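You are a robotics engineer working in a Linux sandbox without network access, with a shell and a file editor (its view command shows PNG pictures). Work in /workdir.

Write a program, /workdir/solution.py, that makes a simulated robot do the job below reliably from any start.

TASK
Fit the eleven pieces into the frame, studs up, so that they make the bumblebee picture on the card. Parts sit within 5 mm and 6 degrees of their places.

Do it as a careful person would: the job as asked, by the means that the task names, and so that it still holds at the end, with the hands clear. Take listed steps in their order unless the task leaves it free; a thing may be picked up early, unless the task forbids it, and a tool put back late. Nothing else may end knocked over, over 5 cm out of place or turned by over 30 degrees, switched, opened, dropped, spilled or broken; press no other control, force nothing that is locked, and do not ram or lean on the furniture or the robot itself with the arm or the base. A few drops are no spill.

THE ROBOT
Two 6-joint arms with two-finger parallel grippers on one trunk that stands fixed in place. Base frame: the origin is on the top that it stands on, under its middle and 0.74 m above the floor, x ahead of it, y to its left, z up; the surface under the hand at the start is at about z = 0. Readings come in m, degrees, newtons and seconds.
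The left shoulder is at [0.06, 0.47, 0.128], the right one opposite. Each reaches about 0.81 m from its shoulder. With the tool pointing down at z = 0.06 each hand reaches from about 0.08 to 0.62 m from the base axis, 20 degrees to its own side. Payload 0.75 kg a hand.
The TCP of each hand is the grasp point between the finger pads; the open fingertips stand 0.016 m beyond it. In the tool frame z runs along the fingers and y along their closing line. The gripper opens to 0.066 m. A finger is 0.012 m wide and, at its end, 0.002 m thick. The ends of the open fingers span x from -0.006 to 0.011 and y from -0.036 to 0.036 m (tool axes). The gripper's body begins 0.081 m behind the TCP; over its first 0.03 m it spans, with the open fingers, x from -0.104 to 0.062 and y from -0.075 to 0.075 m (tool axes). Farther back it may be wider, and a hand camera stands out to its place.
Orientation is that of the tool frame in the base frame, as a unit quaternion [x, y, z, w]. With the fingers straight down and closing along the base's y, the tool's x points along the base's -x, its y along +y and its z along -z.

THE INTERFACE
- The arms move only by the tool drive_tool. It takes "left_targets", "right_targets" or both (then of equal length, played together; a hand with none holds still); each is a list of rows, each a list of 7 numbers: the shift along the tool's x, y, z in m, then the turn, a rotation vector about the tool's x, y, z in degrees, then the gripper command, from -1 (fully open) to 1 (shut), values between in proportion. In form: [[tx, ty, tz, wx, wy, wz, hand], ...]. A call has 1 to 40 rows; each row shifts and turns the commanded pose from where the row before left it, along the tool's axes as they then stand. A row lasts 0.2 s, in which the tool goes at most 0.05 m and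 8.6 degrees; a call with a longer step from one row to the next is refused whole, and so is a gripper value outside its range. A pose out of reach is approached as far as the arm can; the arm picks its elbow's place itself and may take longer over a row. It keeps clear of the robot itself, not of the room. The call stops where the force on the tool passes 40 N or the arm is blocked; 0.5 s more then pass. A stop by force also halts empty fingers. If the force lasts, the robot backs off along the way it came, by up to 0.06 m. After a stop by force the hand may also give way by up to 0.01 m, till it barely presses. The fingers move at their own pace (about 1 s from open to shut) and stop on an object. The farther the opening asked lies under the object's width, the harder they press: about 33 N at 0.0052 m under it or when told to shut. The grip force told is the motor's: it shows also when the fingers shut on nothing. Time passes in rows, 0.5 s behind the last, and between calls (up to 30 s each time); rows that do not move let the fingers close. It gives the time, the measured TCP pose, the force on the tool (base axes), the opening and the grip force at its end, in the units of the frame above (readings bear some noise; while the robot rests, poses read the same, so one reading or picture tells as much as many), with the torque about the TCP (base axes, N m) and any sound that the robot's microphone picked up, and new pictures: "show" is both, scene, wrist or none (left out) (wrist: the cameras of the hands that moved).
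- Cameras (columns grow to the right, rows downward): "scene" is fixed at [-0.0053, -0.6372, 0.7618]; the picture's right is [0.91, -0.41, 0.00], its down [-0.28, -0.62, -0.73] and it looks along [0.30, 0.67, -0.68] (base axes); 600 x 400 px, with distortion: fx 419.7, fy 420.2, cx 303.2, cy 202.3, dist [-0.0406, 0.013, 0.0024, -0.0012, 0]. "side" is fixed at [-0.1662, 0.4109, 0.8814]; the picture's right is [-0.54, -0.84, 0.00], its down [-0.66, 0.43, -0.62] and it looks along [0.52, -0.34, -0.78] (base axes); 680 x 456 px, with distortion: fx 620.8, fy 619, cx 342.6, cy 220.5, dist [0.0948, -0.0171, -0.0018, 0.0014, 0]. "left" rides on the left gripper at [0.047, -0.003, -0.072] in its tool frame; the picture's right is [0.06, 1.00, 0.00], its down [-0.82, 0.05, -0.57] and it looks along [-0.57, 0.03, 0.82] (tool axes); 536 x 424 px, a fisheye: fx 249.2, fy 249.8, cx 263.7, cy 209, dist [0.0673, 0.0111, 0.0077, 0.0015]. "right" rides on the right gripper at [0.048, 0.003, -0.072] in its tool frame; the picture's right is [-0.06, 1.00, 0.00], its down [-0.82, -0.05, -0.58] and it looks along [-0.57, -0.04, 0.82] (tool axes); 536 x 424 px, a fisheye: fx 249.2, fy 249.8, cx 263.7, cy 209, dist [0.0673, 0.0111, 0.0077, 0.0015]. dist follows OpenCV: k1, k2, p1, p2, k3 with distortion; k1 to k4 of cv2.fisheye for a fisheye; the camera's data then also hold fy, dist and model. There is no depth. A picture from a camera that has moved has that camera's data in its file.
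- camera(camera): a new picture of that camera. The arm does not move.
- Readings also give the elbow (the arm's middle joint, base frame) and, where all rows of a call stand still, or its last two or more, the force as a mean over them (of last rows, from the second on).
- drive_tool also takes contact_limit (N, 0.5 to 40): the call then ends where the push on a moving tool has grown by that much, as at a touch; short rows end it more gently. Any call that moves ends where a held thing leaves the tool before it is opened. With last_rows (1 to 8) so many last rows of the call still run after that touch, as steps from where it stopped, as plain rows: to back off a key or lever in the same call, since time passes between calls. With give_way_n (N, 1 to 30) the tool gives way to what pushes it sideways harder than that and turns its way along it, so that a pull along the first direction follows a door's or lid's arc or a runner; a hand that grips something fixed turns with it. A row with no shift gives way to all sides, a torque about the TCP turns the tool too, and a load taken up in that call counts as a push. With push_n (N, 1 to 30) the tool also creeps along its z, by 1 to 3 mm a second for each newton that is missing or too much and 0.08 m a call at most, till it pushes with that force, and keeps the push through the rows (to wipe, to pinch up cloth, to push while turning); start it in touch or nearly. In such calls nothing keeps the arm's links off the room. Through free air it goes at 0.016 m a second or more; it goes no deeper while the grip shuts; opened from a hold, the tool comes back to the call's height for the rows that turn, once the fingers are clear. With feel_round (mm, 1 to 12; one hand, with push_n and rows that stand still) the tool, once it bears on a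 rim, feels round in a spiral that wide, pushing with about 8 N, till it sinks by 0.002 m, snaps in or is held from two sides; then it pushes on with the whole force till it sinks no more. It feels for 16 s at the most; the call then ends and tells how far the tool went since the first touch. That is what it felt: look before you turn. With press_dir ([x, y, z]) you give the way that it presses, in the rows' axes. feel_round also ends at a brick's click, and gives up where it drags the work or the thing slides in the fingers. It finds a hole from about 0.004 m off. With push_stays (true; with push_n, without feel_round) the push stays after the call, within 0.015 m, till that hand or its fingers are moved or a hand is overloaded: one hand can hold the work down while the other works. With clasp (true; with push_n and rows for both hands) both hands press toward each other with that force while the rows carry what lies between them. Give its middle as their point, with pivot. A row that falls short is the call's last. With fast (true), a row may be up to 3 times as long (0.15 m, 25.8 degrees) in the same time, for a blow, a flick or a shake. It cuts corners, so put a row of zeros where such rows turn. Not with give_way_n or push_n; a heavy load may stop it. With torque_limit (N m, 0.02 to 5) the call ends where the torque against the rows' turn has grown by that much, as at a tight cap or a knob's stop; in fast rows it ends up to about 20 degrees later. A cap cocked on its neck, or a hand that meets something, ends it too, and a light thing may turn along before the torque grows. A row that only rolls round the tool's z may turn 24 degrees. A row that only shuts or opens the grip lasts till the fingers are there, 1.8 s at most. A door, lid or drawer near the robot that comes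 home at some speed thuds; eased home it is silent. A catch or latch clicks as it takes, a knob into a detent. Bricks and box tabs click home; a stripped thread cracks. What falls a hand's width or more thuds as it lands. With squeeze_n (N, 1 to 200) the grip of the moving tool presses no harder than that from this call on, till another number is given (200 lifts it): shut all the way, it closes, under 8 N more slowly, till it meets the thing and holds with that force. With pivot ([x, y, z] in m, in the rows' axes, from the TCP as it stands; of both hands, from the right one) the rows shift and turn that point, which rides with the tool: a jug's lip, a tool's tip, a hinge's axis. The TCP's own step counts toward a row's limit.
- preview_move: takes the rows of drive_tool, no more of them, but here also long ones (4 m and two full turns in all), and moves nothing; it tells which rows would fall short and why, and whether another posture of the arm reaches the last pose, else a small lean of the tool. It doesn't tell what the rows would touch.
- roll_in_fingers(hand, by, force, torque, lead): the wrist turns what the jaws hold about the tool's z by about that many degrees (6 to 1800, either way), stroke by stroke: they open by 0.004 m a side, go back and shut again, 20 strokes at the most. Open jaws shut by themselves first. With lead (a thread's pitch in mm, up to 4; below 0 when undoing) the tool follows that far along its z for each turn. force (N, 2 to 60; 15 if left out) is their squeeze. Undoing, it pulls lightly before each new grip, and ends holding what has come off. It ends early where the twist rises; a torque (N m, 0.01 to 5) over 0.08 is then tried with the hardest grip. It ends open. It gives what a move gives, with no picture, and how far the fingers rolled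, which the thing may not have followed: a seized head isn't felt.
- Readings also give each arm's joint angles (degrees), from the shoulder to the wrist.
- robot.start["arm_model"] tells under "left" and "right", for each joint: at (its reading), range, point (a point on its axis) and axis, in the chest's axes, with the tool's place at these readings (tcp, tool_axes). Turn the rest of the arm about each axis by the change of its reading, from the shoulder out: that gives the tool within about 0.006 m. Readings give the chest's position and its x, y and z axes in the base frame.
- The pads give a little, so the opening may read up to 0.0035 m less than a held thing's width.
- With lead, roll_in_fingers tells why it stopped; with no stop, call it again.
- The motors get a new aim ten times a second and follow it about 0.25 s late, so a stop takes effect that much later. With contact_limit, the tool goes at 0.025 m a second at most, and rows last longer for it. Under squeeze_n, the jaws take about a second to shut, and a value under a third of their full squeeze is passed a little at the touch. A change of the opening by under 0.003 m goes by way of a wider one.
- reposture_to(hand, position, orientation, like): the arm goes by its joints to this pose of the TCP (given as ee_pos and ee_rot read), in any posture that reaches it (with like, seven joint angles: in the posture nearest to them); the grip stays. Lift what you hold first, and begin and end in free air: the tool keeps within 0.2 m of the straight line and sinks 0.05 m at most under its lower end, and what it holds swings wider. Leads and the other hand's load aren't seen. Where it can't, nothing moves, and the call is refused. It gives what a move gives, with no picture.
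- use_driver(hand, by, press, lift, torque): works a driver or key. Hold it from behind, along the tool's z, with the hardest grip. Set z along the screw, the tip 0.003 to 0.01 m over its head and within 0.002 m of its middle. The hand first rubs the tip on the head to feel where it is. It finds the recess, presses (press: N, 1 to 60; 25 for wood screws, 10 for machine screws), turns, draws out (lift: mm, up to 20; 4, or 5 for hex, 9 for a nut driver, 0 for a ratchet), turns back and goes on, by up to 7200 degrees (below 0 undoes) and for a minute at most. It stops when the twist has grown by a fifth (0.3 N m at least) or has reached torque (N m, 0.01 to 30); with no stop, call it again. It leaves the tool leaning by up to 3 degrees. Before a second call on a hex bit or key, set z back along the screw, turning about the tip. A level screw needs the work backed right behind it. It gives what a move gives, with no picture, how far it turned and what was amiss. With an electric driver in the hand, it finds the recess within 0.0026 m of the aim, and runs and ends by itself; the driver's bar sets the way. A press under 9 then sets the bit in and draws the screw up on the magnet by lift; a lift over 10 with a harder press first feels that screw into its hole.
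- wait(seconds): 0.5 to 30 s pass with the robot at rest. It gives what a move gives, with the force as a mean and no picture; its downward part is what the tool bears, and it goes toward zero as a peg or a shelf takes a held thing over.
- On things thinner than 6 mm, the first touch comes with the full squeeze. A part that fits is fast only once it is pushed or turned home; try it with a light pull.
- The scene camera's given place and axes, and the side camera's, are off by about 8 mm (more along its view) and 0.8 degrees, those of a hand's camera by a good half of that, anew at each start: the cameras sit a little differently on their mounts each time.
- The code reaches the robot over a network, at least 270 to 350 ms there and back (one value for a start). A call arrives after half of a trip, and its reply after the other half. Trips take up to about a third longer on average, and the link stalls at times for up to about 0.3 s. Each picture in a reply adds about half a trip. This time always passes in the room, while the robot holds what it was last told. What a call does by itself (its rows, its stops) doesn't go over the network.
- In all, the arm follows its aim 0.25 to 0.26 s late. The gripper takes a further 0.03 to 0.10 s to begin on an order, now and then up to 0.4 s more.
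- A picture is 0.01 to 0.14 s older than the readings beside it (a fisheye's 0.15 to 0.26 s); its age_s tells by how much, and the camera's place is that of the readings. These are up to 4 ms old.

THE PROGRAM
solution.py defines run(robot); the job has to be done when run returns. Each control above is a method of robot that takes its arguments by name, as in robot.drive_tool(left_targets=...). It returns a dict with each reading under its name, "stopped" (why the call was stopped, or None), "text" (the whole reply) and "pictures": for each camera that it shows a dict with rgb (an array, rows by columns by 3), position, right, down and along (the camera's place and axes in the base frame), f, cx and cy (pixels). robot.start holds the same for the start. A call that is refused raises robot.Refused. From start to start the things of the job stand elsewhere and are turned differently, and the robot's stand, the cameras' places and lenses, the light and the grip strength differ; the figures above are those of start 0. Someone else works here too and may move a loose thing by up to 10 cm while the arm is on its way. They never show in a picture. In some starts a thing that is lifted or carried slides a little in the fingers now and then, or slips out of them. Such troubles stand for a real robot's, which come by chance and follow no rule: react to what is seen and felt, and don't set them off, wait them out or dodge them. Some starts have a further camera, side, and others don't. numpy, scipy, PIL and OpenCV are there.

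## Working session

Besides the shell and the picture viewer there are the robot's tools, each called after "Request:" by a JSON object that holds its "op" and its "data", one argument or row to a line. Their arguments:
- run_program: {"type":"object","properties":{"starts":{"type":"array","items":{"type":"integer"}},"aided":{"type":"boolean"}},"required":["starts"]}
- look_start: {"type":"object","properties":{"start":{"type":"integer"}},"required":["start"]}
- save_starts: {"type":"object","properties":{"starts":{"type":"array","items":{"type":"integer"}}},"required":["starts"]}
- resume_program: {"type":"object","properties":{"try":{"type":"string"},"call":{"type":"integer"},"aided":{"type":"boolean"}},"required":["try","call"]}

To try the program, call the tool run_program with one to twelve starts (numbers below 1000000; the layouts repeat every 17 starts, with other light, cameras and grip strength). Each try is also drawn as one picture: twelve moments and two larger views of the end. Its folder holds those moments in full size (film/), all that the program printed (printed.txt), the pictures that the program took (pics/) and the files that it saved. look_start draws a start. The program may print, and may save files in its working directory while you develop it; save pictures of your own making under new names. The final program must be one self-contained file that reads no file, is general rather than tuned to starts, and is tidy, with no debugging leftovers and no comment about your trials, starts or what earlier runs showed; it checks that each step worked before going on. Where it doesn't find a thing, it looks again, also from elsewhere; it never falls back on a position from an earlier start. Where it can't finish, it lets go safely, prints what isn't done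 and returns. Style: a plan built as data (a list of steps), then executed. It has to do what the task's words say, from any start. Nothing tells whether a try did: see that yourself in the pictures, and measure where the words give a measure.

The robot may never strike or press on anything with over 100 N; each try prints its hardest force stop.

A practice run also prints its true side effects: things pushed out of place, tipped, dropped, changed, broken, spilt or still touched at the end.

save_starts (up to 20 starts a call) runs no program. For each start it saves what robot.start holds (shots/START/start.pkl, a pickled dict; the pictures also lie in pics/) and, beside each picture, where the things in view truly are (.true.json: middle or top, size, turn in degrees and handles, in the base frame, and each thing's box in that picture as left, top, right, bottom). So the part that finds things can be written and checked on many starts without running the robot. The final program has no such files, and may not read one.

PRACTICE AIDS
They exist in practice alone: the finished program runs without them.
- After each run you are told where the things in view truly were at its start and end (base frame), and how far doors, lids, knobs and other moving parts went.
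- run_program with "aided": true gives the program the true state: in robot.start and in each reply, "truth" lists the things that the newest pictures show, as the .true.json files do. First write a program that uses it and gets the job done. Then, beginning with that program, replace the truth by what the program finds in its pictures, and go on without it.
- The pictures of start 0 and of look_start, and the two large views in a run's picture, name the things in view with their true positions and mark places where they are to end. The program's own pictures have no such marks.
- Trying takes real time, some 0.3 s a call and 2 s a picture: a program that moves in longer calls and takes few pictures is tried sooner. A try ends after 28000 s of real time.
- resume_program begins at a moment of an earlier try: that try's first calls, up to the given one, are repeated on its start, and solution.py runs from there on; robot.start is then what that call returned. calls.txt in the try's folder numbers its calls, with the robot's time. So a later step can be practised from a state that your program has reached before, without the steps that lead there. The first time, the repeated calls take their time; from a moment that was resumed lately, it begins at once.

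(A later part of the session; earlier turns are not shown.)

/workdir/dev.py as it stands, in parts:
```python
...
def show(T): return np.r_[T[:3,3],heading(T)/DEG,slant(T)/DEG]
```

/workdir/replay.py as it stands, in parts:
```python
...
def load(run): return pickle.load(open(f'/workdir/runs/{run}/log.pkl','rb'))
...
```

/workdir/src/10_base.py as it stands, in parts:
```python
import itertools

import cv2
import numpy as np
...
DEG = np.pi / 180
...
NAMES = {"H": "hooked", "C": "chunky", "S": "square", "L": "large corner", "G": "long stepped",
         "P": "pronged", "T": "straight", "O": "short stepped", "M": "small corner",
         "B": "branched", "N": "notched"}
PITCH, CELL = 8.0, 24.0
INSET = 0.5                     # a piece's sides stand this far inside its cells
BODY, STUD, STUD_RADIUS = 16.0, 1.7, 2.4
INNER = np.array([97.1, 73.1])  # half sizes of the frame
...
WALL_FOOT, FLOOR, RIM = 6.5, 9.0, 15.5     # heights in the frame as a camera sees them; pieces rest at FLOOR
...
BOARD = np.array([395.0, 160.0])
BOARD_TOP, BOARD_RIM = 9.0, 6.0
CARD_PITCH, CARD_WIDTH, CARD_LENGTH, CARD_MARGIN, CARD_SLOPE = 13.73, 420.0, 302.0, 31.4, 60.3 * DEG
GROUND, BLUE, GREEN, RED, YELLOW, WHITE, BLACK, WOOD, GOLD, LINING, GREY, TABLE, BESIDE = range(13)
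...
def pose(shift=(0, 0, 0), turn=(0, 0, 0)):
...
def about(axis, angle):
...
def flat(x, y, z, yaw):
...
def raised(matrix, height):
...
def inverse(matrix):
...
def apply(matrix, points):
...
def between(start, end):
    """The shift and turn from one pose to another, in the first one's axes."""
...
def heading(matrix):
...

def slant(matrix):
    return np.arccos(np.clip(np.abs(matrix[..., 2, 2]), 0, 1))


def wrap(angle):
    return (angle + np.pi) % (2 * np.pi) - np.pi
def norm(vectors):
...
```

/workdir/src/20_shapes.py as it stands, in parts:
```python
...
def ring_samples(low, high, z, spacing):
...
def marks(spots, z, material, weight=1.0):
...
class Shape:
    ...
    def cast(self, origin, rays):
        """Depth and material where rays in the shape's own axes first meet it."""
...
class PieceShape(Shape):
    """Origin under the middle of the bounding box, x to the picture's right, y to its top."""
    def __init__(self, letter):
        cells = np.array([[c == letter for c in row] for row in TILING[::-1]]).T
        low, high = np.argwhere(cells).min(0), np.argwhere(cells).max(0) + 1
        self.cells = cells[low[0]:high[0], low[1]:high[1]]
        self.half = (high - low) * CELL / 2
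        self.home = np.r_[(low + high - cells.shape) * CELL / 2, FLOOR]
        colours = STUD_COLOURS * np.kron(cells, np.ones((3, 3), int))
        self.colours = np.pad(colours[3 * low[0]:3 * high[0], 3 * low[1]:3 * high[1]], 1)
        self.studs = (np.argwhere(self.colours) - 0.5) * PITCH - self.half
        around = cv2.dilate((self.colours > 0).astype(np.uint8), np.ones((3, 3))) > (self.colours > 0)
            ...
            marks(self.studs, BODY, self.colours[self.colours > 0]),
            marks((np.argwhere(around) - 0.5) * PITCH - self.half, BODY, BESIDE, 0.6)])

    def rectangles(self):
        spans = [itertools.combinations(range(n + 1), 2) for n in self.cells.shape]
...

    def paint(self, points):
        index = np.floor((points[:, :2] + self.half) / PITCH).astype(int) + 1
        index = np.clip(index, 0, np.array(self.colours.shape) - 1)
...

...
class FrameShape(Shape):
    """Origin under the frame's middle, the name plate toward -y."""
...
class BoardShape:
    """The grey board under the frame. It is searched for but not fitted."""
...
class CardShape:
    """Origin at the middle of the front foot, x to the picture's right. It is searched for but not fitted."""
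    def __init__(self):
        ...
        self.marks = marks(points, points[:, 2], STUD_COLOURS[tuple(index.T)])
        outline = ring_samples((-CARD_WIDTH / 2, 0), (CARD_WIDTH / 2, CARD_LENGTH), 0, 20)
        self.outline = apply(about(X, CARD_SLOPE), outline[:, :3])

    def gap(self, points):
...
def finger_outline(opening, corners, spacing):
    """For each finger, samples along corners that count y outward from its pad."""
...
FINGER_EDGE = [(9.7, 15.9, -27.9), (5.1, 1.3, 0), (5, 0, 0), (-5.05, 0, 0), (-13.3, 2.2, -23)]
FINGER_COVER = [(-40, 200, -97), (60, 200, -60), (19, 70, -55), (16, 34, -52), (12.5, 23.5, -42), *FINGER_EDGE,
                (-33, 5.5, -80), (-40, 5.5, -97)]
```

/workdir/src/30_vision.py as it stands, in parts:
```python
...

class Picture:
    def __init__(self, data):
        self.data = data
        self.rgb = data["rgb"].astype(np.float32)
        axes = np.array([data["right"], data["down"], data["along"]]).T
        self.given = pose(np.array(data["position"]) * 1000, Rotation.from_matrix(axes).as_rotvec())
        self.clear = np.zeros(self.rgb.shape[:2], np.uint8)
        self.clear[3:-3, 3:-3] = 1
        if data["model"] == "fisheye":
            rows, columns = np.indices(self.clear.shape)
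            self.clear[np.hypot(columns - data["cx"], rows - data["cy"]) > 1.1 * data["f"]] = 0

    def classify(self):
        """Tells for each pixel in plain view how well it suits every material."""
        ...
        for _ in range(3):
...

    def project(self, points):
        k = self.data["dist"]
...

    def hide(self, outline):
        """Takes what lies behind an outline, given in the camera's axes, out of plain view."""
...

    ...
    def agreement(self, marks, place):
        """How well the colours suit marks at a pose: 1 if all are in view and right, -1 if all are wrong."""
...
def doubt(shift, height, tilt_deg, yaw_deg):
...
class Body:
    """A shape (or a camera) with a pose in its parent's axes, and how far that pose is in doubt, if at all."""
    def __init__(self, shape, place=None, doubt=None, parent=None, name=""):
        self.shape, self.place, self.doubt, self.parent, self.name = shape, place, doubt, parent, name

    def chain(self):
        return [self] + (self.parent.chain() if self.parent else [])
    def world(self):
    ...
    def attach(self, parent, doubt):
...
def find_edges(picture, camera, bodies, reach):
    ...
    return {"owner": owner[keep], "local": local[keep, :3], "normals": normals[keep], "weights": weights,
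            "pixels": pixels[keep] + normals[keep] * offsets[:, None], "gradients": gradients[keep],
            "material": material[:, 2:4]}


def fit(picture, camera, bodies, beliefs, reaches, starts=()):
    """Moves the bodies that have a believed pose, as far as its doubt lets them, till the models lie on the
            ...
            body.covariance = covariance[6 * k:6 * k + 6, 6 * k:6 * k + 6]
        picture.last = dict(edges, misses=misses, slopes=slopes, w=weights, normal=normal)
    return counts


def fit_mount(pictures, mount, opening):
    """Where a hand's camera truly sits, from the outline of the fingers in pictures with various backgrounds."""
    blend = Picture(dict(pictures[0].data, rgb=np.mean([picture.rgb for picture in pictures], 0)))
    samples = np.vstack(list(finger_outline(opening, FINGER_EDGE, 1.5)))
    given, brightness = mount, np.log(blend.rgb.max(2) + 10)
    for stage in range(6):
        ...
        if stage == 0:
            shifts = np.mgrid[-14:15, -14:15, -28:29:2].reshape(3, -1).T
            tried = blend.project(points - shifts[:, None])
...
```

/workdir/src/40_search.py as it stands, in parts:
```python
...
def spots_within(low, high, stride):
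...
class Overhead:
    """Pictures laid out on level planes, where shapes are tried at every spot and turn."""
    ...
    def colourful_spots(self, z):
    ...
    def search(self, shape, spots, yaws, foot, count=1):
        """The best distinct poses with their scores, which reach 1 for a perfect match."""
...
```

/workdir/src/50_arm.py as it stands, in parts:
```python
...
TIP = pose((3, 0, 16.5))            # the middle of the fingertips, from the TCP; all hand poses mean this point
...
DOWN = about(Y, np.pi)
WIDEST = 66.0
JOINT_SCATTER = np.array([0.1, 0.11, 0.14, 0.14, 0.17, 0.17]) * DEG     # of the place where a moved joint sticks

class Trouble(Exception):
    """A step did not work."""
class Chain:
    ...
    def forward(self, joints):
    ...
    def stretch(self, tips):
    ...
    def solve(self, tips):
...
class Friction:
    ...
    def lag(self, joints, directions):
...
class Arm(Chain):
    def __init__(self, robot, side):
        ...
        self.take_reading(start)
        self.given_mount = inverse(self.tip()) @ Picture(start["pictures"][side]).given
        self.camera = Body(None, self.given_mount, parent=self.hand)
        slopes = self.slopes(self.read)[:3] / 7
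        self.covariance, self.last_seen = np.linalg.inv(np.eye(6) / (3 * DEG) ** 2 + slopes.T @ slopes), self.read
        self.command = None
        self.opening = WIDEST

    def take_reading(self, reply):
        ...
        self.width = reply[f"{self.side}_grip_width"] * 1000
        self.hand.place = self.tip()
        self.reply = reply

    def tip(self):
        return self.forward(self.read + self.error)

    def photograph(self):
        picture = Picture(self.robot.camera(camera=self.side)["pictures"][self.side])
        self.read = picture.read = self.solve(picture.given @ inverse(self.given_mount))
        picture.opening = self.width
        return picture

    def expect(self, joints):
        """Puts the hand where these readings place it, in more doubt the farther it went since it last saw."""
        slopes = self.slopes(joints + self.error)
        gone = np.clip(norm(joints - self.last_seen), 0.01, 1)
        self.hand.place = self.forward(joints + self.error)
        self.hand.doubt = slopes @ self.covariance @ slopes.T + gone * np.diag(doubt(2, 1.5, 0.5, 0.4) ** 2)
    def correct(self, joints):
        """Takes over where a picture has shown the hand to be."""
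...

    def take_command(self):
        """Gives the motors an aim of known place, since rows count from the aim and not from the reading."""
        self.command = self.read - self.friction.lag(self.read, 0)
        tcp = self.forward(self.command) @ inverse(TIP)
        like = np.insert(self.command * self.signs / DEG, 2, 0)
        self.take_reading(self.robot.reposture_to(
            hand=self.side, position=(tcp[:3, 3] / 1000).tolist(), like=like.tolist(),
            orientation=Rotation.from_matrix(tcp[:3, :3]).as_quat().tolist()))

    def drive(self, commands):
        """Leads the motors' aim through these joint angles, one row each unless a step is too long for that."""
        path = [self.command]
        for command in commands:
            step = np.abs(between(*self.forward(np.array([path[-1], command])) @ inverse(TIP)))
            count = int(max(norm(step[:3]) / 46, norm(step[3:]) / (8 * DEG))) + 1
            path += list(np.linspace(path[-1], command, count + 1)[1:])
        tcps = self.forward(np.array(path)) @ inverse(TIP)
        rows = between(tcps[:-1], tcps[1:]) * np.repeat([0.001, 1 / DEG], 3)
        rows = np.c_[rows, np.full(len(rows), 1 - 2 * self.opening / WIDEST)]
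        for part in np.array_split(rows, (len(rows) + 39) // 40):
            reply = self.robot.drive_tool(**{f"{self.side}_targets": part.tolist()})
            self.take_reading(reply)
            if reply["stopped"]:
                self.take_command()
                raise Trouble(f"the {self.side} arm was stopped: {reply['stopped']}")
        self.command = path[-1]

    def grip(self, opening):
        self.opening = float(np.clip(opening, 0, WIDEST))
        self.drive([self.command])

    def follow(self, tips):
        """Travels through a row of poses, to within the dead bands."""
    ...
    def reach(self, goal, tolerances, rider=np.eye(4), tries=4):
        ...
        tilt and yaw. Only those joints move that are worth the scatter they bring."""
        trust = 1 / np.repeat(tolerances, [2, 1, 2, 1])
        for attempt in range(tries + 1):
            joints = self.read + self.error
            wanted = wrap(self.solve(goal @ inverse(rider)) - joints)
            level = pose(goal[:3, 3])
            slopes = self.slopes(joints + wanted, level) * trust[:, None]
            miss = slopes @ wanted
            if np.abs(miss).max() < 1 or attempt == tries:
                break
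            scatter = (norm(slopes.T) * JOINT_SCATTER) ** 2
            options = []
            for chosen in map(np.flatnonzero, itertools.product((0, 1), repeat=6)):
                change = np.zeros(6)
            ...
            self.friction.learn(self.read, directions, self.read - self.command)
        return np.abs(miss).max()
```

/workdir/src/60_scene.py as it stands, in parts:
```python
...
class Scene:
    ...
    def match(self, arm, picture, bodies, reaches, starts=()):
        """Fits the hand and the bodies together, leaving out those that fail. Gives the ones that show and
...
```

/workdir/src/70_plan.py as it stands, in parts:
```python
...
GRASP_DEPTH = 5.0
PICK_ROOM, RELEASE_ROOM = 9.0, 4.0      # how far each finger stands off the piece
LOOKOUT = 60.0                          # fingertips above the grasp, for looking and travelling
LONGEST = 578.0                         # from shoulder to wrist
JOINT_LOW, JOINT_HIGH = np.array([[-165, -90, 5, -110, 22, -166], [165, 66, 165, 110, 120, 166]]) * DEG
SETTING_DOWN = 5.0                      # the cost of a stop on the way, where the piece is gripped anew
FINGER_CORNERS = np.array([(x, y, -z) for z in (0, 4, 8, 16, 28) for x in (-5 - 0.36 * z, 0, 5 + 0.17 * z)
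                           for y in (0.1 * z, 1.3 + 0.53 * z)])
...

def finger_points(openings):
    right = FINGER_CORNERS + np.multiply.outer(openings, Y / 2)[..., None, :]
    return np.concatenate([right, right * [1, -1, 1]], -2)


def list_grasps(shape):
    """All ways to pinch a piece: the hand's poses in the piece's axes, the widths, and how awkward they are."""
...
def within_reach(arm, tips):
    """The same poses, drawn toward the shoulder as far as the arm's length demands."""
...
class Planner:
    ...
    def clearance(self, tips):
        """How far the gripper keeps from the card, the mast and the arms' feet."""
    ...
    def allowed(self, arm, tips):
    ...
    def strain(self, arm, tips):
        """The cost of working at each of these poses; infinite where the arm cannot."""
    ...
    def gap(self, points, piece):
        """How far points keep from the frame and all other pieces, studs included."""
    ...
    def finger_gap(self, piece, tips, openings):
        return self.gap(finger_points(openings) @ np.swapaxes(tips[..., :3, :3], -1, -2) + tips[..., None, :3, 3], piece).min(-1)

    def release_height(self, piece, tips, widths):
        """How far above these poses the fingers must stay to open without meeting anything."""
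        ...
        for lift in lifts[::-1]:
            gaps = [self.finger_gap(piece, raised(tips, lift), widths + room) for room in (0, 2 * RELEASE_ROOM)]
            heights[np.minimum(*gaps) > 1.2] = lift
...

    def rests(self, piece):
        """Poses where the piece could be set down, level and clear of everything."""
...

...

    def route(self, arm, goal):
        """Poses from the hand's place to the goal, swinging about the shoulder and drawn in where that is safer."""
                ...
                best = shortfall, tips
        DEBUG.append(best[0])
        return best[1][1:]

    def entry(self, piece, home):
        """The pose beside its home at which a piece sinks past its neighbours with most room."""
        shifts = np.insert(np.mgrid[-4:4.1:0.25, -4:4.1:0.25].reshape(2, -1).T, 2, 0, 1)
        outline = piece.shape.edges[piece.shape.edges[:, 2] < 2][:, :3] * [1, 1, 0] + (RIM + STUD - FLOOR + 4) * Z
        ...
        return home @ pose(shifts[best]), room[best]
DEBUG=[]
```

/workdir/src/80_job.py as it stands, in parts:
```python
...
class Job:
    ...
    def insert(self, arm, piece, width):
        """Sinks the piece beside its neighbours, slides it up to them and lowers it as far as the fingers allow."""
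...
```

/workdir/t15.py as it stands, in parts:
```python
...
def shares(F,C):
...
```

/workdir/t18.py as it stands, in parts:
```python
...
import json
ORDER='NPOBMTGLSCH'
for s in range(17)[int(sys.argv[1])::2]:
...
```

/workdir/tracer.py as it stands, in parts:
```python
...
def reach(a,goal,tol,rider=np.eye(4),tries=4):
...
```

```bash
cd /workdir; export OMP_NUM_THREADS=1 OPENBLAS_NUM_THREADS=1; ls runs/010_start10 | head -20; sed -n '1,14p' runs/010_start10/calls.txt | cut -c1-200; cat > /tmp/a.py <<'E'
import sys; sys.path.insert(0,'/workdir')
from replay import *
for s in (10,3,1,6,13):
    log=load('010_start%d'%s)
    class R: start=log[0]['start']
    for side in('left','right'):
        a=Arm(R,side); D=[]
        for p,e in zip(log,log[1:]):
            if p['tag']=='shift' and e['tag']=='pic' and p['side']==e['side']==side:
                o=between(a.forward(p['after']),a.forward(e['read'])); o[3:]/=DEG
                if norm(o[:3])<5: D.append(o)
        D=np.array(D); print(s,side,len(D),'median',np.median(D,0),'sd',np.std(D,0),'max',np.abs(D-np.median(D,0)).max(0))
        st=R.start; T=pose(np.array(st[side+'_ee_pos'])*1e3,Rotation.from_quat(st[side+'_ee_rot']).as_rotvec())@TIP
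        o=between(a.forward(a.read),T); o[3:]/=DEG; print('     start fk miss',o)
E
python /tmp/a.py
```

```text
calls.txt
film
film.png
log.pkl
ov
pics
printed.txt
solution.py
trace.txt
1 1.0 s reposture_to
2 2.1 s reposture_to
3 4.0 s drive_tool
4 5.5 s drive_tool
5 8.0 s drive_tool
6 8.4 s camera
7 10.3 s drive_tool
8 10.7 s camera
9 12.5 s drive_tool
10 12.9 s camera
11 15.9 s drive_tool
12 16.2 s camera
13 20.1 s drive_tool
14 22.9 s drive_tool
10 left 63 median [-0.84  1.29 -0.06 -0.25  0.06  0.07] sd [0.46 0.49 0.2  0.08 0.07 0.04] max [1.36 1.4  0.44 0.36 0.17 0.08]
     start fk miss [ 0.04 -0.05  0.02 -0.06 -0.04 -0.05]
10 right 17 median [-0.07  0.22  0.17 -0.15 -0.01 -0.04] sd [0.22 0.19 0.21 0.05 0.08 0.03] max [0.41 0.41 0.45 0.15 0.13 0.05]
     start fk miss [ 0.    0.02  0.01  0.02 -0.01 -0.01]
3 left 41 median [ 1.15 -0.06  0.31 -0.01  0.16  0.  ] sd [0.63 0.64 0.25 0.08 0.1  0.03] max [1.54 1.39 0.65 0.17 0.18 0.08]
     start fk miss [ 0.03  0.02 -0.03 -0.03 -0.06  0.01]
3 right 21 median [-0.13  0.05  0.04  0.02  0.12  0.02] sd [0.29 0.18 0.17 0.1  0.09 0.04] max [0.58 0.56 0.45 0.16 0.16 0.1 ]
     start fk miss [ 0.04  0.07  0.02  0.02 -0.09  0.03]
1 left 30 median [ 0.29 -0.16  0.05  0.05  0.03  0.  ] sd [0.45 0.4  0.19 0.05 0.05 0.03] max [0.9  0.98 0.39 0.11 0.12 0.08]
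     start fk miss [-0.02 -0.02  0.1   0.02 -0.05  0.01]
1 right 18 median [-0.05 -0.06 -0.02 -0.02  0.06  0.03] sd [0.14 0.17 0.12 0.06 0.03 0.04] max [0.33 0.43 0.24 0.1  0.07 0.09]
     start fk miss [-0.02  0.06  0.06  0.03 -0.03  0.03]
6 left 26 median [-0.52 -0.82 -0.09 -0.09  0.02  0.02] sd [0.34 0.44 0.23 0.05 0.03 0.03] max [1.15 1.05 0.47 0.09 0.06 0.1 ]
     start fk miss [ 0.   -0.02 -0.04 -0.01 -0.01 -0.  ]
6 right 23 median [-0.15  0.19 -0.05 -0.12  0.    0.02] sd [0.37 0.22 0.21 0.06 0.06 0.03] max [0.74 0.49 0.68 0.14 0.13 0.09]
     start fk miss [-0.02 -0.04 -0.02 -0.02  0.02  0.02]
13 left 26 median [-0.13  0.91 -0.03 -0.09  0.07  0.02] sd [0.44 0.37 0.22 0.05 0.04 0.03] max [1.18 1.2  0.54 0.12 0.14 0.08]
     start fk miss [ 0.01 -0.02  0.07 -0.01 -0.04 -0.06]
13 right 22 median [-0.17  0.24 -0.37 -0.15 -0.07 -0.04] sd [0.25 0.27 0.32 0.08 0.03 0.03] max [0.59 0.77 1.37 0.31 0.07 0.07]
     start fk miss [ 0.1  -0.12  0.06 -0.05 -0.1   0.02]
```

```bash
cd /workdir; export OMP_NUM_THREADS=1 OPENBLAS_NUM_THREADS=1; cat > /tmp/a.py <<'E'
import sys; sys.path.insert(0,'/workdir')
from replay import *
for s,side in ((3,'left'),(10,'left'),(13,'left'),(6,'left'),(6,'right')):
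    log=load('010_start%d'%s)
    class R: start=log[0]['start']
    a=Arm(R,side); A=[];b=[]; rows=[]
    for p,e in zip(log,log[1:]):
        if p['tag']=='shift' and e['tag']=='pic' and p['side']==e['side']==side:
            T0,T1=a.forward(p['after']),a.forward(e['read']); d=(T1-T0)[:3,3]
            if norm(d)<5:
                A.append(np.c_[np.eye(3),T0[:3,:3]]); b.append(d); rows.append(np.r_[e['n'],d,(e['read']-p['after'])/DEG,np.sign(p['change']),heading(T0)/DEG])
    A=np.vstack(A); b=np.ravel(b); x=np.linalg.lstsq(A,b,rcond=1e-2)[0]; print(s,side,'base',x[:3],'tool',x[3:],'res',(A@x-b).reshape(-1,3).std(0))
    if s==3:
        for r in rows[:16]: print(r)
np.set_printoptions(precision=6); print({k:v for k,v in e['pic'].items() if k!='rgb'} if 'pic' in e else '')
E
python /tmp/a.py
```

```text
3 left base [0.67 0.62 0.06] tool [ 0.65 -0.53  0.31] res [0.14 0.14 0.2 ]
[ 10.     0.02   0.74  -0.38   0.04  -0.01   0.09   0.15  -0.01  -0.1    0.     1.     1.     1.    -1.    -1.   126.43]
[13.    0.17  1.36 -0.57  0.01 -0.18  0.41  0.2  -0.18 -0.03  0.    0.    1.   -1.    0.   -1.   82.63]
[14.    0.22  0.96 -0.41  0.01 -0.09  0.22  0.18 -0.06 -0.06  0.    0.    0.   -1.   -1.    0.   82.57]
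[15.    0.26  1.07 -0.64  0.   -0.08  0.23  0.22 -0.06 -0.06  0.    0.    0.   -1.   -1.    0.   82.61]
[16.    0.05  1.22 -0.32  0.   -0.17  0.35  0.17 -0.13 -0.05  0.   -1.    0.    1.    0.   -1.   82.13]
[17.    0.39  1.01 -0.5   0.02 -0.1   0.26  0.17 -0.13 -0.03  0.    0.    0.    1.    0.    0.   82.57]
[18.    0.22  1.28 -0.97  0.   -0.12  0.37  0.23 -0.19 -0.02  0.    1.    0.   -1.   -1.    0.   82.61]
[  21.     -0.02   -0.03   -0.26    0.03    0.04    0.01   -0.06   -0.04    0.05    0.      1.      1.     -1.     -1.      0.   -178.73]
[41.    0.83  1.29 -0.28  0.19 -0.01  0.08  0.07 -0.32  0.11  0.    1.    1.    0.   -1.    0.   13.79]
[ 44.     1.03  -0.24  -0.41   0.06   0.03   0.03   0.06  -0.25   0.13   0.     0.     0.     1.    -1.     0.   -96.37]
[ 45.     1.27  -0.08  -0.14   0.1    0.01   0.     0.06  -0.21   0.07   0.     0.     0.     0.    -1.     0.   -96.3 ]
[48.    0.36  1.68  0.14  0.1  -0.17  0.26  0.22 -0.11 -0.01  0.   -1.    0.    1.    0.    0.   79.62]
[51.    0.13  1.31 -0.2   0.03 -0.12  0.24  0.19 -0.06 -0.04  0.    0.    0.   -1.    0.    0.   83.45]
[52.   -0.06  1.27 -0.5  -0.02 -0.11  0.29  0.25 -0.11 -0.12  0.    1.    0.    1.    0.    0.   83.6 ]
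[53.    0.23  1.6  -0.12  0.04 -0.16  0.3   0.21 -0.08 -0.03  0.    0.    0.    0.   -1.    0.   83.6 ]
[54.    0.46  1.24 -0.29  0.04 -0.1   0.24  0.22 -0.12 -0.02 -1.    0.    0.    0.    1.   -1.   83.61]
10 left base [-0.56 -0.55 -0.13] tool [-0.4   0.72 -0.21] res [0.18 0.16 0.19]
13 left base [-0.4  -0.53  0.19] tool [-0.55  0.5   0.09] res [0.19 0.14 0.15]
6 left base [-0.17  0.62  0.1 ] tool [-0.21 -0.56  0.08] res [0.14 0.14 0.18]
6 right base [-0.06 -0.27 -0.88] tool [-0.1   0.2  -0.88] res [0.14 0.1  0.2 ]
{'position': array([0.4466, 0.0774, 0.1692]), 'right': array([ 0.0071, -0.9998,  0.0194]), 'down': array([-0.9677, -0.002 ,  0.2517]), 'along': array([-0.2517, -0.0205, -0.9676]), 'f': 249.2, 'cx': 263.7, 'cy': 209.0, 'fy': 249.8, 'dist': array([0.0673, 0.0111, 0.0077, 0.0015]), 'model': 'fisheye', 'age_s': 0.239}
```

```bash
cd /workdir; export OMP_NUM_THREADS=1 OPENBLAS_NUM_THREADS=1; cat > stat.py.tmp <<'E'
E
rm stat.py.tmp; cat > digest.py <<'E'
"""one line per carried piece"""
import re,sys,glob,numpy as np
np.set_printoptions(precision=1,suppress=True,linewidth=200)
V=lambda s: np.array(s.split(),float)
for f in sorted(glob.glob('runs/%s*/trace.txt'%sys.argv[1])):
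    print(f[5:-10]); blocks=re.split(r'\n(?= *[\d.]+ PLAN)','\n'+open(f).read())[1:]
    for b in blocks:
        h=re.match(r' *([\d.]+) PLAN (\w) (\w)\w* w(\d+) at \[(.*?)\] tilt (\S+) lean (\S+) cost (\S+).*\] (home|\[.*)',b)
        t=[float(x) for x in re.findall(r'^ *([\d.]+) ',b,re.M)]
        held=np.array([V(x) for x in re.findall(r'held \[(.*?)\]',b)]).reshape(-1,6)
        offs=[(V(m[0]),m[1]) for m in re.findall(r' off \[(.*?)\](.*)',b)]
        hh=[o for o,r in offs if 'held' in r]; ss=[o for o,r in offs if 'held' not in r]
        tr=re.findall('TROUBLE (.*)',b); slide=np.abs(held-held[0]).max(0) if len(held) else np.zeros(6)
        jump=(ss[0]-hh[-1])[[0,1,5]] if hh and ss else np.zeros(3)
        odd=tr or slide.max()>2.5 or np.abs(jump).max()>2 or t[-1]-t[0]>85 or h[9]!='home'
        if odd or len(sys.argv)>2:
            print('  %4.0f %s %s w%s t%s l%s c%s %s %3.0fs looks %d slide %s last z%s jump %s end %s %s'%(t[0],h[2],h[3],h[4],h[6],h[7],h[8],'' if h[9]=='home' else 'REST',t[-1]-t[0],b.count('look#'),slide[[0,2,4]],hh[-1][2] if hh else '',jump,ss[0][[0,1,2,5]] if ss else '','; '.join(x[:60] for x in dict.fromkeys(tr))))
E
python digest.py 010
```

```text
010_start1
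   494 S l w47 t20 l0 c2.3   25s looks 3 slide [0. 0. 0.] last z jump [0. 0. 0.] end  the square piece does not show
   640 H l w23 t-0 l0 c1.5   72s looks 9 slide [0.2 0.5 0.2] last z12.3 jump [0. 0. 0.] end  the frame does not show
010_start10
   295 M l w47 t-0 l0 c0.2   55s looks 9 slide [0.1 1.1 4.1] last z12.3 jump [ 0.3 -0.6 -0. ] end [ 2.1  1.   0.  -0. ] 
   398 G r w47 t20 l0 c2.8   42s looks 3 slide [0. 0. 0.] last z jump [0. 0. 0.] end  the right arm was stopped: stopped in row 8 (right hand): th
   441 G r w47 t20 l0 c2.9   42s looks 7 slide [0.  0.2 0.4] last z12.3 jump [-0.7  2.1 -2.1] end [ 0.2  2.1 -0.  -2.2] 
   483 L r w23 t10 l12 c16.0 REST  34s looks 4 slide [0. 0. 0.] last z jump [0. 0. 0.] end  the right arm was stopped: stopped in row 16 (right hand): t
   517 L r w23 t10 l0 c2.4   58s looks 10 slide [0.1 1.3 8.2] last z12.3 jump [ 0.3 -0.1 -0.4] end [-0.5 -1.  -0.  -0.2] 
   656 C r w47 t30 l0 c6.6  101s looks 14 slide [0.3 0.5 3.5] last z11.7 jump [-4.8  1.6 -2.7] end [-4.1  0.6  0.  -2.8] no hand can grip the chunky piece where it lies; the chunky piece is not in its place
   757 H l w23 t-0 l0 c1.6   58s looks 7 slide [0.2 0.3 0.1] last z22.2 jump [0. 0. 0.] end  the frame does not show
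   815 H l w23 t-0 l0 c1.6  174s looks 30 slide [0.2 0.8 2. ] last z11.7 jump [-0.2 -0.2  0. ] end [ 1.6 -1.9  0.5 -0.1] 
010_start13
   285 M l w47 t-0 l0 c5.5 REST  38s looks 5 slide [0.1 0.  0.2] last z jump [0. 0. 0.] end  
010_start16
   151 O r w23 t20 l-12 c18.0 REST  21s looks 2 slide [0. 0. 0.] last z jump [0. 0. 0.] end  the short stepped piece has been moved
   172 O r w23 t-20 l12 c22.4 REST  44s looks 5 slide [0.  0.1 0.2] last z jump [0. 0. 0.] end  
010_start3
   100 P l w47 t-0 l0 c5.3 REST  38s looks 5 slide [0.  0.1 0. ] last z jump [0. 0. 0.] end  
   670 H l w23 t10 l0 c1.8   81s looks 10 slide [0.3 0.3 0.6] last z12.5 jump [0. 0. 0.] end  the frame does not show
   751 H l w23 t-10 l0 c2.0   50s looks 8 slide [0.2 0.4 0.2] last z13.4 jump [0. 0. 0.] end  the frame does not show
   800 H l w23 t-0 l0 c2.9   58s looks 7 slide [0.1 0.3 0.2] last z21.0 jump [0. 0. 0.] end  the frame does not show
010_start4
   584 C r w47 t-0 l0 c6.6 REST  46s looks 5 slide [0.1 0.2 0.1] last z jump [0. 0. 0.] end  
010_start5
   214 B l w23 t10 l0 c3.5   56s looks 8 slide [0.1 0.2 0.3] last z12.3 jump [-0.7  3.6 -1.5] end [-1.1  4.6 -0.4 -1.3] 
   270 B r w47 t-0 l0 c1.0   49s looks 7 slide [0.  0.  0.2] last z12.3 jump [-0.4  3.5 -1.3] end [-0.6  4.6 -0.5 -1.4] 
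   667 H l w23 t-0 l0 c1.5   51s looks 7 slide [0.1 0.9 4.7] last z12.2 jump [ 0.5 -0.4  0.4] end [ 1.3 -1.9 -0.3  0.1] 
010_start6
    93 P l w47 t-0 l0 c5.2 REST  51s looks 5 slide [0.1 0.2 0.2] last z jump [0. 0. 0.] end  
   585 C r w47 t-0 l0 c8.2 REST  43s looks 5 slide [0.1 0.2 0.2] last z jump [0. 0. 0.] end  
```

```bash
cd /workdir; grep -n -A24 "PLAN B left" runs/010_start5/trace.txt | cut -c1-250; python digest.py 010 all | awk '/jump/ {print}' | sed -E 's/ +/ /g' | grep -v REST | grep -v "z jump" | sed -E 's/looks.*last//' | cut -c1-110 | sort -k2,2 | awk '{printf "%s\n",$0}' | head -100 | cut -d' ' -f3- | sed -e 's/ end.*//' | paste - - - | column -t -s $'\t'
```

```text
62: 213.9 PLAN B left w23 at [-12.  12.] tilt 10 lean 0 cost 3.5 from [235. 292.   9. -65.   0.] home
63- 227.1   look#34 l H!16/16 M50/50 B190/192 hand moved [ 2.1 -0.8 -3.8]  2.3s
64- 231.6     reach z37: 1 steps, miss [-1.5 -0.4 -0.4  0.1 -0.   0.1]
65- 231.6   look#35 l B192/192 hand moved [-0.4 -0.2  0.1]  2.0s
66- 234.4     reach z21: 1 steps, miss [ 0.7  0.3 -0.5  0.9  0.8 -0.1]
67- 235.9     grip 0 -> 22.3 29.7 
68- 238.4     reach z41: 1 steps, miss [ 0.5  0.   1.  -0.1 -0.1  0.1]
69- 239.4   look#36 l H20/20 M24/24 B172/172 hand moved [-0.1 -0.2  0.8]  held [-0.5  0.  -0.  -1.1  0.2 -0.3] 2.4s
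70- 243.7   look#37 l F151/158 P80/80 O52/54 B155/155 N70/70 hand moved [-0.8  2.2  4. ]  off [-1.6  7.  67.2 -0.3 -0.  -0.4] true [-1.3  7.6 66.   0. ] held [-0.4  0.   0.1 -1.3 -0.1 -0.3] 3.3s
71- 252.0     reach z40: 3 steps, miss [-0.1  0.4  0.7 -0.2  0.4  0. ]
72- 252.0   look#38 l F122/126 P40/40 O47/50 B148/149 N93/93 hand moved [-0.7 -0.5  0.3]  off [-3.3 -3.  22.6 -0.1  0.5 -0. ] true [-3.1 -2.5 21.   0. ] held [-0.4  0.   0.1 -1.1 -0.  -0.3] 3.3s
73- 254.9     reach z31: 1 steps, miss [ 0.1  1.3  0.3 -0.6  0.  -0.2]
74- 259.8     reach z31: 3 steps, miss [ 0.6 -0.4 -0.5 -0.1 -0.7  0.2]
75- 259.8   look#39 l F109/120 P37/38 O43/44 B151/153 N84/84 hand moved [-0.2 -0.6 -0.1]  off [ 0.4  0.2 12.  -0.  -1.   0.2] true [ 0.8  0.6 11.   0. ] held [-0.4  0.1  0.1 -1.3  0.  -0.3] 2.6s
76- 264.0     reach z31: 2 steps, miss [-0.1  0.5 -0.2  0.2 -0.6  0.2]
77- 264.0   look#40 l F108/119 P39/39 O44/46 B148/149 N85/85 hand moved [-0.3 -0.6 -0. ]  off [-0.4  1.  12.3  0.1 -0.8  0.2] true [-0.2  1.6 11.   0. ] held [-0.5  0.1  0.2 -1.4 -0.1 -0.3] 2.1s
78- 266.4     grip 31 -> 31.2 0.0 
79- 268.8     reach z61: 1 steps, miss [-0.8  0.4 -0.3  0.4  0.3  0. ]
80- 269.9   look#41 l F187/191 P70/70 O66/67 B167/167 N121/121 hand moved [-0.3 -0.6  0.3]  off [-1.1  4.6 -0.4 -0.  -0.1 -1.3] true [-0.2  4.6 -1.  -1. ] 1.6s
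81- 269.9 PLAN B right w47 at [-12.   0.] tilt -0 lean 0 cost 1.0 from [261. -50.  18.  -3.   0.] home
82- 281.8   look#42 r F171/214 P105/105 O123/132 B143/145 N120/120 hand moved [ 0.3  0.4 -0.5]  off [-0.6  4.6 -0.5 -0.  -0.1 -1.4] true [-0.2  4.6 -1.  -1. ] 2.0s
83- 286.6     reach z43: 1 steps, miss [ 0.2 -1.  -0.9 -0.3  0.   0. ]
84- 286.6   look#43 r F101/120 P85/85 O119/122 B129/130 N98/99 hand moved [ 0.1  0.1 -0.1]  off [-0.9  4.6 -0.4 -0.   0.  -1.4] true [-0.2  4.6 -1.  -1. ] 1.5s
85- 291.3     reach z29: 2 steps, miss [-0.1  0.4  0.9 -0.8  0.4  0. ]
86- 293.1     grip 0 -> 46.4 30.4 bash: column: command not found
```

```bash
cd /workdir; export OMP_NUM_THREADS=1 OPENBLAS_NUM_THREADS=1
cat > /tmp/a.py <<'E'
import sys; sys.path.insert(0,'/workdir')
from replay import *
for r in sorted(glob.glob('runs/009*')+glob.glob('runs/010*')):
    log=load(r[5:])
    class R: start=log[0]['start']
    out=r[5:]
    for side in('left','right'):
        a=Arm(R,side); E=[e for e in log if e['tag']=='pic' and e['side']==side][:4]
        P=[Picture(e['pic']) for e in E]
        m,q=fit_mount(P,a.given_mount,E[0]['width']); m2,q2=fit_mount(P[:2],a.given_mount,E[0]['width']); m3,q3=fit_mount(P[2:],a.given_mount,E[0]['width'])
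        o=between(a.given_mount,m); o[3:]/=DEG
        out+='  %s q %.2f %.2f %.2f d %s halves %.1f'%(side[0],q,q2,q3,o[:3].round(1),norm(between(m2,m3)[:3]))
    print(out)
E
python /tmp/a.py
```

```text
009_start0  l q 1.00 0.92 0.98 d [-0.6  5.6 -4.6] halves 0.5  r q 0.99 0.98 0.99 d [ 1.7  0.2 11.8] halves 0.3
009_start2  l q 1.00 0.96 1.00 d [-4.4  3.3  2.6] halves 0.4  r q 1.00 0.96 0.98 d [-1.7  3.8  0.1] halves 0.3
009_start8  l q 0.98 1.00 0.98 d [ 7.7 -1.3 -4.9] halves 0.1  r q 1.00 0.98 0.98 d [-0.2  5.  17.6] halves 0.1
010_start1  l q 1.00 1.00 1.00 d [  3.6  -4.3 -16.3] halves 0.2  r q 0.99 0.97 0.99 d [ 1.3  5.5 -1.1] halves 0.3
010_start10  l q 1.00 0.97 0.99 d [-2.8  1.   2.2] halves 0.4  r q 1.00 1.00 0.93 d [-3.   3.2 -5.1] halves 0.2
010_start13  l q 1.00 1.00 0.96 d [ 2.9 -2.3  7.4] halves 0.1  r q 1.00 0.97 0.98 d [-2.   4.2 -2.2] halves 0.3
010_start16  l q 1.00 1.00 0.98 d [ 1.8 -1.8  4.9] halves 0.1  r q 1.00 0.99 0.99 d [ 0.2 -3.8  3.1] halves 0.2
010_start3  l q 1.00 1.00 1.00 d [-1.2 -0.7 -0.3] halves 0.1  r q 1.00 0.99 0.99 d [-1.7 -0.8 -5. ] halves 0.0
010_start4  l q 1.00 0.99 0.98 d [-0.6 -4.1 -2.3] halves 0.2  r q 1.00 0.91 1.00 d [-1.   6.6  3.4] halves 0.1
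010_start5  l q 1.00 0.94 0.98 d [-1.  -0.4  4.9] halves 0.3  r q 1.00 0.98 0.98 d [-1.4  3.9  4.4] halves 0.2
010_start6  l q 1.00 1.00 0.98 d [ -1.8  -3.1 -11.2] halves 0.4  r q 1.00 0.94 0.98 d [ -2.1  -0.9 -12.7] halves 0.6
```

```bash
cd /workdir; mkdir -p old; cp -r src old/src_010; cp tracer.py old/tracer_010.py
python - <<'E'
import re
def sub(path, a, b):
    s=open(path).read(); assert s.count(a)==1,(path,a,s.count(a)); open(path,'w').write(s.replace(a,b))
p='src/10_base.py'
sub(p,'import itertools\n','''"""Fits the eleven pieces of the bumblebee mosaic into their frame.

The hand cameras do all the measuring: solid models of the pieces and the frame are fitted to the edges in
each picture, which also tells where the hand truly is. Each piece is pinched at its top, sunk beside its
neighbours, slid up to them and let go. Whatever is then not seen in its place is taken up again or nudged.
"""
import copy
import itertools
''')
sub(p,'''def slant(matrix):
    return np.arccos(np.clip(np.abs(matrix[..., 2, 2]), 0, 1))


''','')
p='src/20_shapes.py'
sub(p,'''            marks((np.argwhere(around) - 0.5) * PITCH - self.half, BODY, BESIDE, 0.6)])
''','''            marks((np.argwhere(around) - 0.5) * PITCH - self.half, BODY, BESIDE, 0.6)])
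        self.underside = self.edges[self.edges[:, 2] == 0, :3]
''')
sub(p,'''    def paint(self, points):
        index = np.floor''','''    def sides(self):
        """For every outer side of a cell: the middle of its upper edge and the direction into the piece."""
        filled = np.pad(self.cells, 1)
        for cell, inward in itertools.product(np.argwhere(filled), np.array([(1, 0), (-1, 0), (0, 1), (0, -1)])):
            if not filled[tuple(cell - inward)]:
                yield np.r_[(cell - 0.5) * CELL - self.half - inward * (CELL / 2 - INSET), BODY], np.r_[inward, 0]

    def paint(self, points):
        index = np.floor''')
sub(p,'''        outline = ring_samples((-CARD_WIDTH / 2, 0), (CARD_WIDTH / 2, CARD_LENGTH), 0, 20)
        self.outline = apply(about(X, CARD_SLOPE), outline[:, :3])
''','')
p='src/30_vision.py'
s=open(p).read()
a=s.index('class Picture:'); b=s.index('    def classify(self):')
s=s[:a]+'''class Picture:
    """A picture of a hand camera, with the arm's joint readings and the fingers' opening at that time."""

    def __init__(self, data, read, opening):
        self.data, self.read, self.opening = data, read, opening
        self.rgb = data["rgb"].astype(np.float32)
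        rows, columns = np.indices(self.rgb.shape[:2])
        self.offsets = np.dstack([(columns - data["cx"]) / data["f"], (rows - data["cy"]) / data["fy"]])
        self.clear = np.pad(norm(self.offsets)[3:-3, 3:-3] < 1.1, 3).astype(np.uint8)
        self.eye = self.shares = None

'''+s[b:]
a=s.index('    def project(self, points):'); b=s.index('    def hide(self, outline):')
s=s[:a]+'''    def lens(self, angle):
        return angle * np.polyval([*self.data["dist"][::-1], 1], angle * angle)

    def project(self, points):
        radius = np.hypot(points[..., 0], points[..., 1]) + 1e-9
        scale = self.lens(np.minimum(np.arctan2(radius, points[..., 2]), 1.5)) / radius
        return points[..., :2] * scale[..., None] * [self.data["f"], self.data["fy"]] + [self.data["cx"], self.data["cy"]]

    def rays(self):
        angles, radius = np.linspace(0, 1.5, 300), norm(self.offsets) + 1e-9
        angle = np.interp(radius, self.lens(angles), angles)
        return np.dstack([self.offsets * (np.sin(angle) / radius)[..., None], np.cos(angle)]).reshape(-1, 3)

    def without(self, bodies):
        """A copy in which all that these bodies account for passes as ground."""
        material = cast(bodies, [inverse(self.eye) @ body.world() for body in bodies], self.rays())[2]
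        material = material.reshape(*self.clear.shape, 1)
        explained = np.take_along_axis(self.shares, material, 2) * (material != GROUND)
        rest = copy.copy(self)
        rest.shares = self.shares * (1 - explained / 2)
        rest.shares[..., :1] = np.maximum(self.shares[..., :1], explained)
        return rest

'''+s[b:]
open(p,'w').write(s)
sub(p,"        picture.last = dict(edges, misses=misses, slopes=slopes, w=weights, normal=normal)\n","")
sub(p,''', "gradients": gradients[keep],
            "material": material[:, 2:4]}''',''', "gradients": gradients[keep]}''')
sub(p,'''def fit_mount(pictures, mount, opening):
    """Where a hand's camera truly sits, from the outline of the fingers in pictures with various backgrounds."""
    blend = Picture(dict(pictures[0].data, rgb=np.mean([picture.rgb for picture in pictures], 0)))
    samples = np.vstack(list(finger_outline(opening, FINGER_EDGE, 1.5)))
''','''def fit_mount(pictures, mount):
    """Where a hand's camera truly sits, from the outline of the fingers in pictures with various backgrounds,
    and what share of that outline was met."""
    blend = copy.copy(pictures[0])
    blend.rgb = np.mean([picture.rgb for picture in pictures], 0)
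    samples = np.vstack(list(finger_outline(blend.opening, FINGER_EDGE, 1.5)))
''')
sub(p,"np.mgrid[-14:15, -14:15, -28:29:2]","np.mgrid[-16:17, -16:17, -36:37:2]")
sub(p,'''        self.shape, self.place, self.doubt, self.parent, self.name = shape, place, doubt, parent, name
''','''        self.shape, self.place, self.doubt, self.parent, self.name = shape, place, doubt, parent, name
        self.covariance = None
''')
p='src/50_arm.py'
sub(p,'''JOINT_SCATTER =''','''JOINT_RANGE = np.array([[-172, -100, 28, -170, 8, -172], [172, 69, 175, 170, 124, 172]]) * DEG
JOINT_SCATTER =''')
sub(p,'''        self.given_mount = inverse(self.tip()) @ Picture(start["pictures"][side]).given
        self.camera = Body(None, self.given_mount, parent=self.hand)
''','''        lens = start["pictures"][side]
        turn = Rotation.from_matrix(np.transpose([lens["right"], lens["down"], lens["along"]])).as_rotvec()
        self.camera = Body(None, inverse(self.tip()) @ pose(np.array(lens["position"]) * 1000, turn), parent=self.hand)
''')
sub(p,'''        self.command = None
        self.opening = WIDEST
''','''        self.command, self.opening = self.read, WIDEST
''')
sub(p,'''        self.hand.place = self.tip()
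        self.reply = reply

    def tip(self):
        return self.forward(self.read + self.error)

    def photograph(self):
        picture = Picture(self.robot.camera(camera=self.side)["pictures"][self.side])
        self.read = picture.read = self.solve(picture.given @ inverse(self.given_mount))
        picture.opening = self.width
        return picture
''','''        self.hand.place = self.tip()

    def tip(self):
        return self.forward(self.read + self.error)

    def holds(self):
        return self.opening == 0 and self.width > 10

    def call(self, control, **arguments):
        try:
            return control(**arguments)
        except self.robot.Refused as refusal:
            raise Trouble(f"a call for the {self.side} arm was refused: {refusal}") from refusal

    def photograph(self):
        return Picture(self.call(self.robot.camera, camera=self.side)["pictures"][self.side], self.read, self.width)
''')
s=open(p).read()
a=s.index('    def take_command(self):'); b=s.index('    def grip(self, opening):')
s=s[:a]+'''    def take_command(self):
        """Gives the motors an aim of known place, since rows count from the aim and not from the reading."""
        self.command, command = self.read, self.read - self.friction.lag(self.read, 0)
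        tcp = self.forward(command) @ inverse(TIP)
        self.take_reading(self.call(
            self.robot.reposture_to, hand=self.side, like=np.insert(command * self.signs / DEG, 2, 0).tolist(),
            position=(tcp[:3, 3] / 1000).tolist(), orientation=Rotation.from_matrix(tcp[:3, :3]).as_quat().tolist()))
        self.command = command

    def drive(self, commands):
        """Leads the motors' aim through these joint angles, one row each unless a step is too long for that."""
        path, held = [self.command], self.holds()
        for command in np.clip(commands, *JOINT_RANGE):
            step = np.abs(between(*self.forward(np.array([path[-1], command])) @ inverse(TIP)))
            count = int(max(norm(step[:3]) / 42, norm(step[3:]) / (7.5 * DEG))) + 1
            path += list(np.linspace(path[-1], command, count + 1)[1:])
        tcps = self.forward(np.array(path)) @ inverse(TIP)
        rows = between(tcps[:-1], tcps[1:]) * np.repeat([0.001, 1 / DEG], 3)
        rows = np.c_[rows, np.full(len(rows), 1 - 2 * self.opening / WIDEST)]
        for part in np.array_split(np.arange(len(rows)), (len(rows) + 39) // 40):
            reply = self.call(self.robot.drive_tool, **{f"{self.side}_targets": rows[part].tolist()})
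            self.take_reading(reply)
            self.command = path[part[-1] + 1]
            if reply["stopped"] or np.abs(self.read - self.command).max() > 6 * DEG:
                self.take_command()
                raise Trouble(f"the {self.side} arm did not get there: {reply['stopped']}")
            if held and not self.holds():
                raise Trouble(f"the {self.side} hand is empty")

'''+s[b:]
open(p,'w').write(s)
sub(p,'''        trust = 1 / np.repeat(tolerances, [2, 1, 2, 1])
        for attempt in range(tries + 1):
            joints = self.read + self.error
            wanted = wrap(self.solve(goal @ inverse(rider)) - joints)
            level = pose(goal[:3, 3])
            slopes = self.slopes(joints + wanted, level) * trust[:, None]
            miss = slopes @ wanted
            if np.abs(miss).max() < 1 or attempt == tries:
                break
            scatter = (norm(slopes.T) * JOINT_SCATTER) ** 2
            options = []
''','''        joints = self.solve(goal @ inverse(rider))
        if np.any(np.clip(joints - self.error, *JOINT_RANGE) != joints - self.error):
            raise Trouble(f"the {self.side} arm cannot reach that far")
        slopes = self.slopes(joints, pose(goal[:3, 3])) / np.repeat(tolerances, [2, 1, 2, 1])[:, None]
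        scatter = (norm(slopes.T) * JOINT_SCATTER) ** 2
        for _ in range(tries):
            miss = slopes @ (joints - self.error - self.read)
            if np.abs(miss).max() < 1:
                break
            options = []
''')
sub(p,'''        return np.abs(miss).max()
''','')
E
cat > src/60_scene.py <<'E'
# ---------------------------------------------------------------- what lies where

JUST_FOUND = doubt(12, 4, 0.3, 5)
LYING = doubt(1.5, 1, 0.3, 1)
STANDING_STILL = doubt(0.2, 0.05, 0.03, 0.08)
IN_FRAME = doubt(0.6, 0.3, 0.4, 0.7)
HELD = doubt(1.5, 1.5, 2, 2)
ANYHOW = doubt(6, 6, 6, 6)
WIDE, NARROW = (14, 8, 4, 2, 0, 0), (4, 2, 0, 0)    # how far edges are looked for in each round, in pixels
FEET = (4, 19, 32)      # heights at which a piece may lie: on the table or board, in the frame, on other pieces
LEVEL = 3.5             # a piece is down when no part of its underside is higher than this above the frame's floor


def shows(counts):
    """Whether enough of a model's edges were met."""
    return counts[1] >= max(20, 0.62 * counts[0])


class Scene:
    def __init__(self):
        self.pieces = {letter: Body(PieceShape(letter), name=f"{name} piece") for letter, name in NAMES.items()}
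        self.frame = Body(FrameShape(), name="frame")
        self.card, self.board = Body(CardShape(), name="card"), Body(BoardShape(), name="board")
        self.bodies = [self.frame, *self.pieces.values()]
        self.unsure = set(self.bodies)      # these must be seen before their poses count

    def known(self):
        return [body for body in self.bodies if body.place is not None]

    def home(self, piece):
        return self.frame.place @ pose(piece.shape.home)

    def footprint(self, piece):
        """How far the piece's underside stands out over the rim, and how high it gets above the frame's floor."""
        points = apply(inverse(self.frame.place) @ piece.world(), piece.shape.underside)
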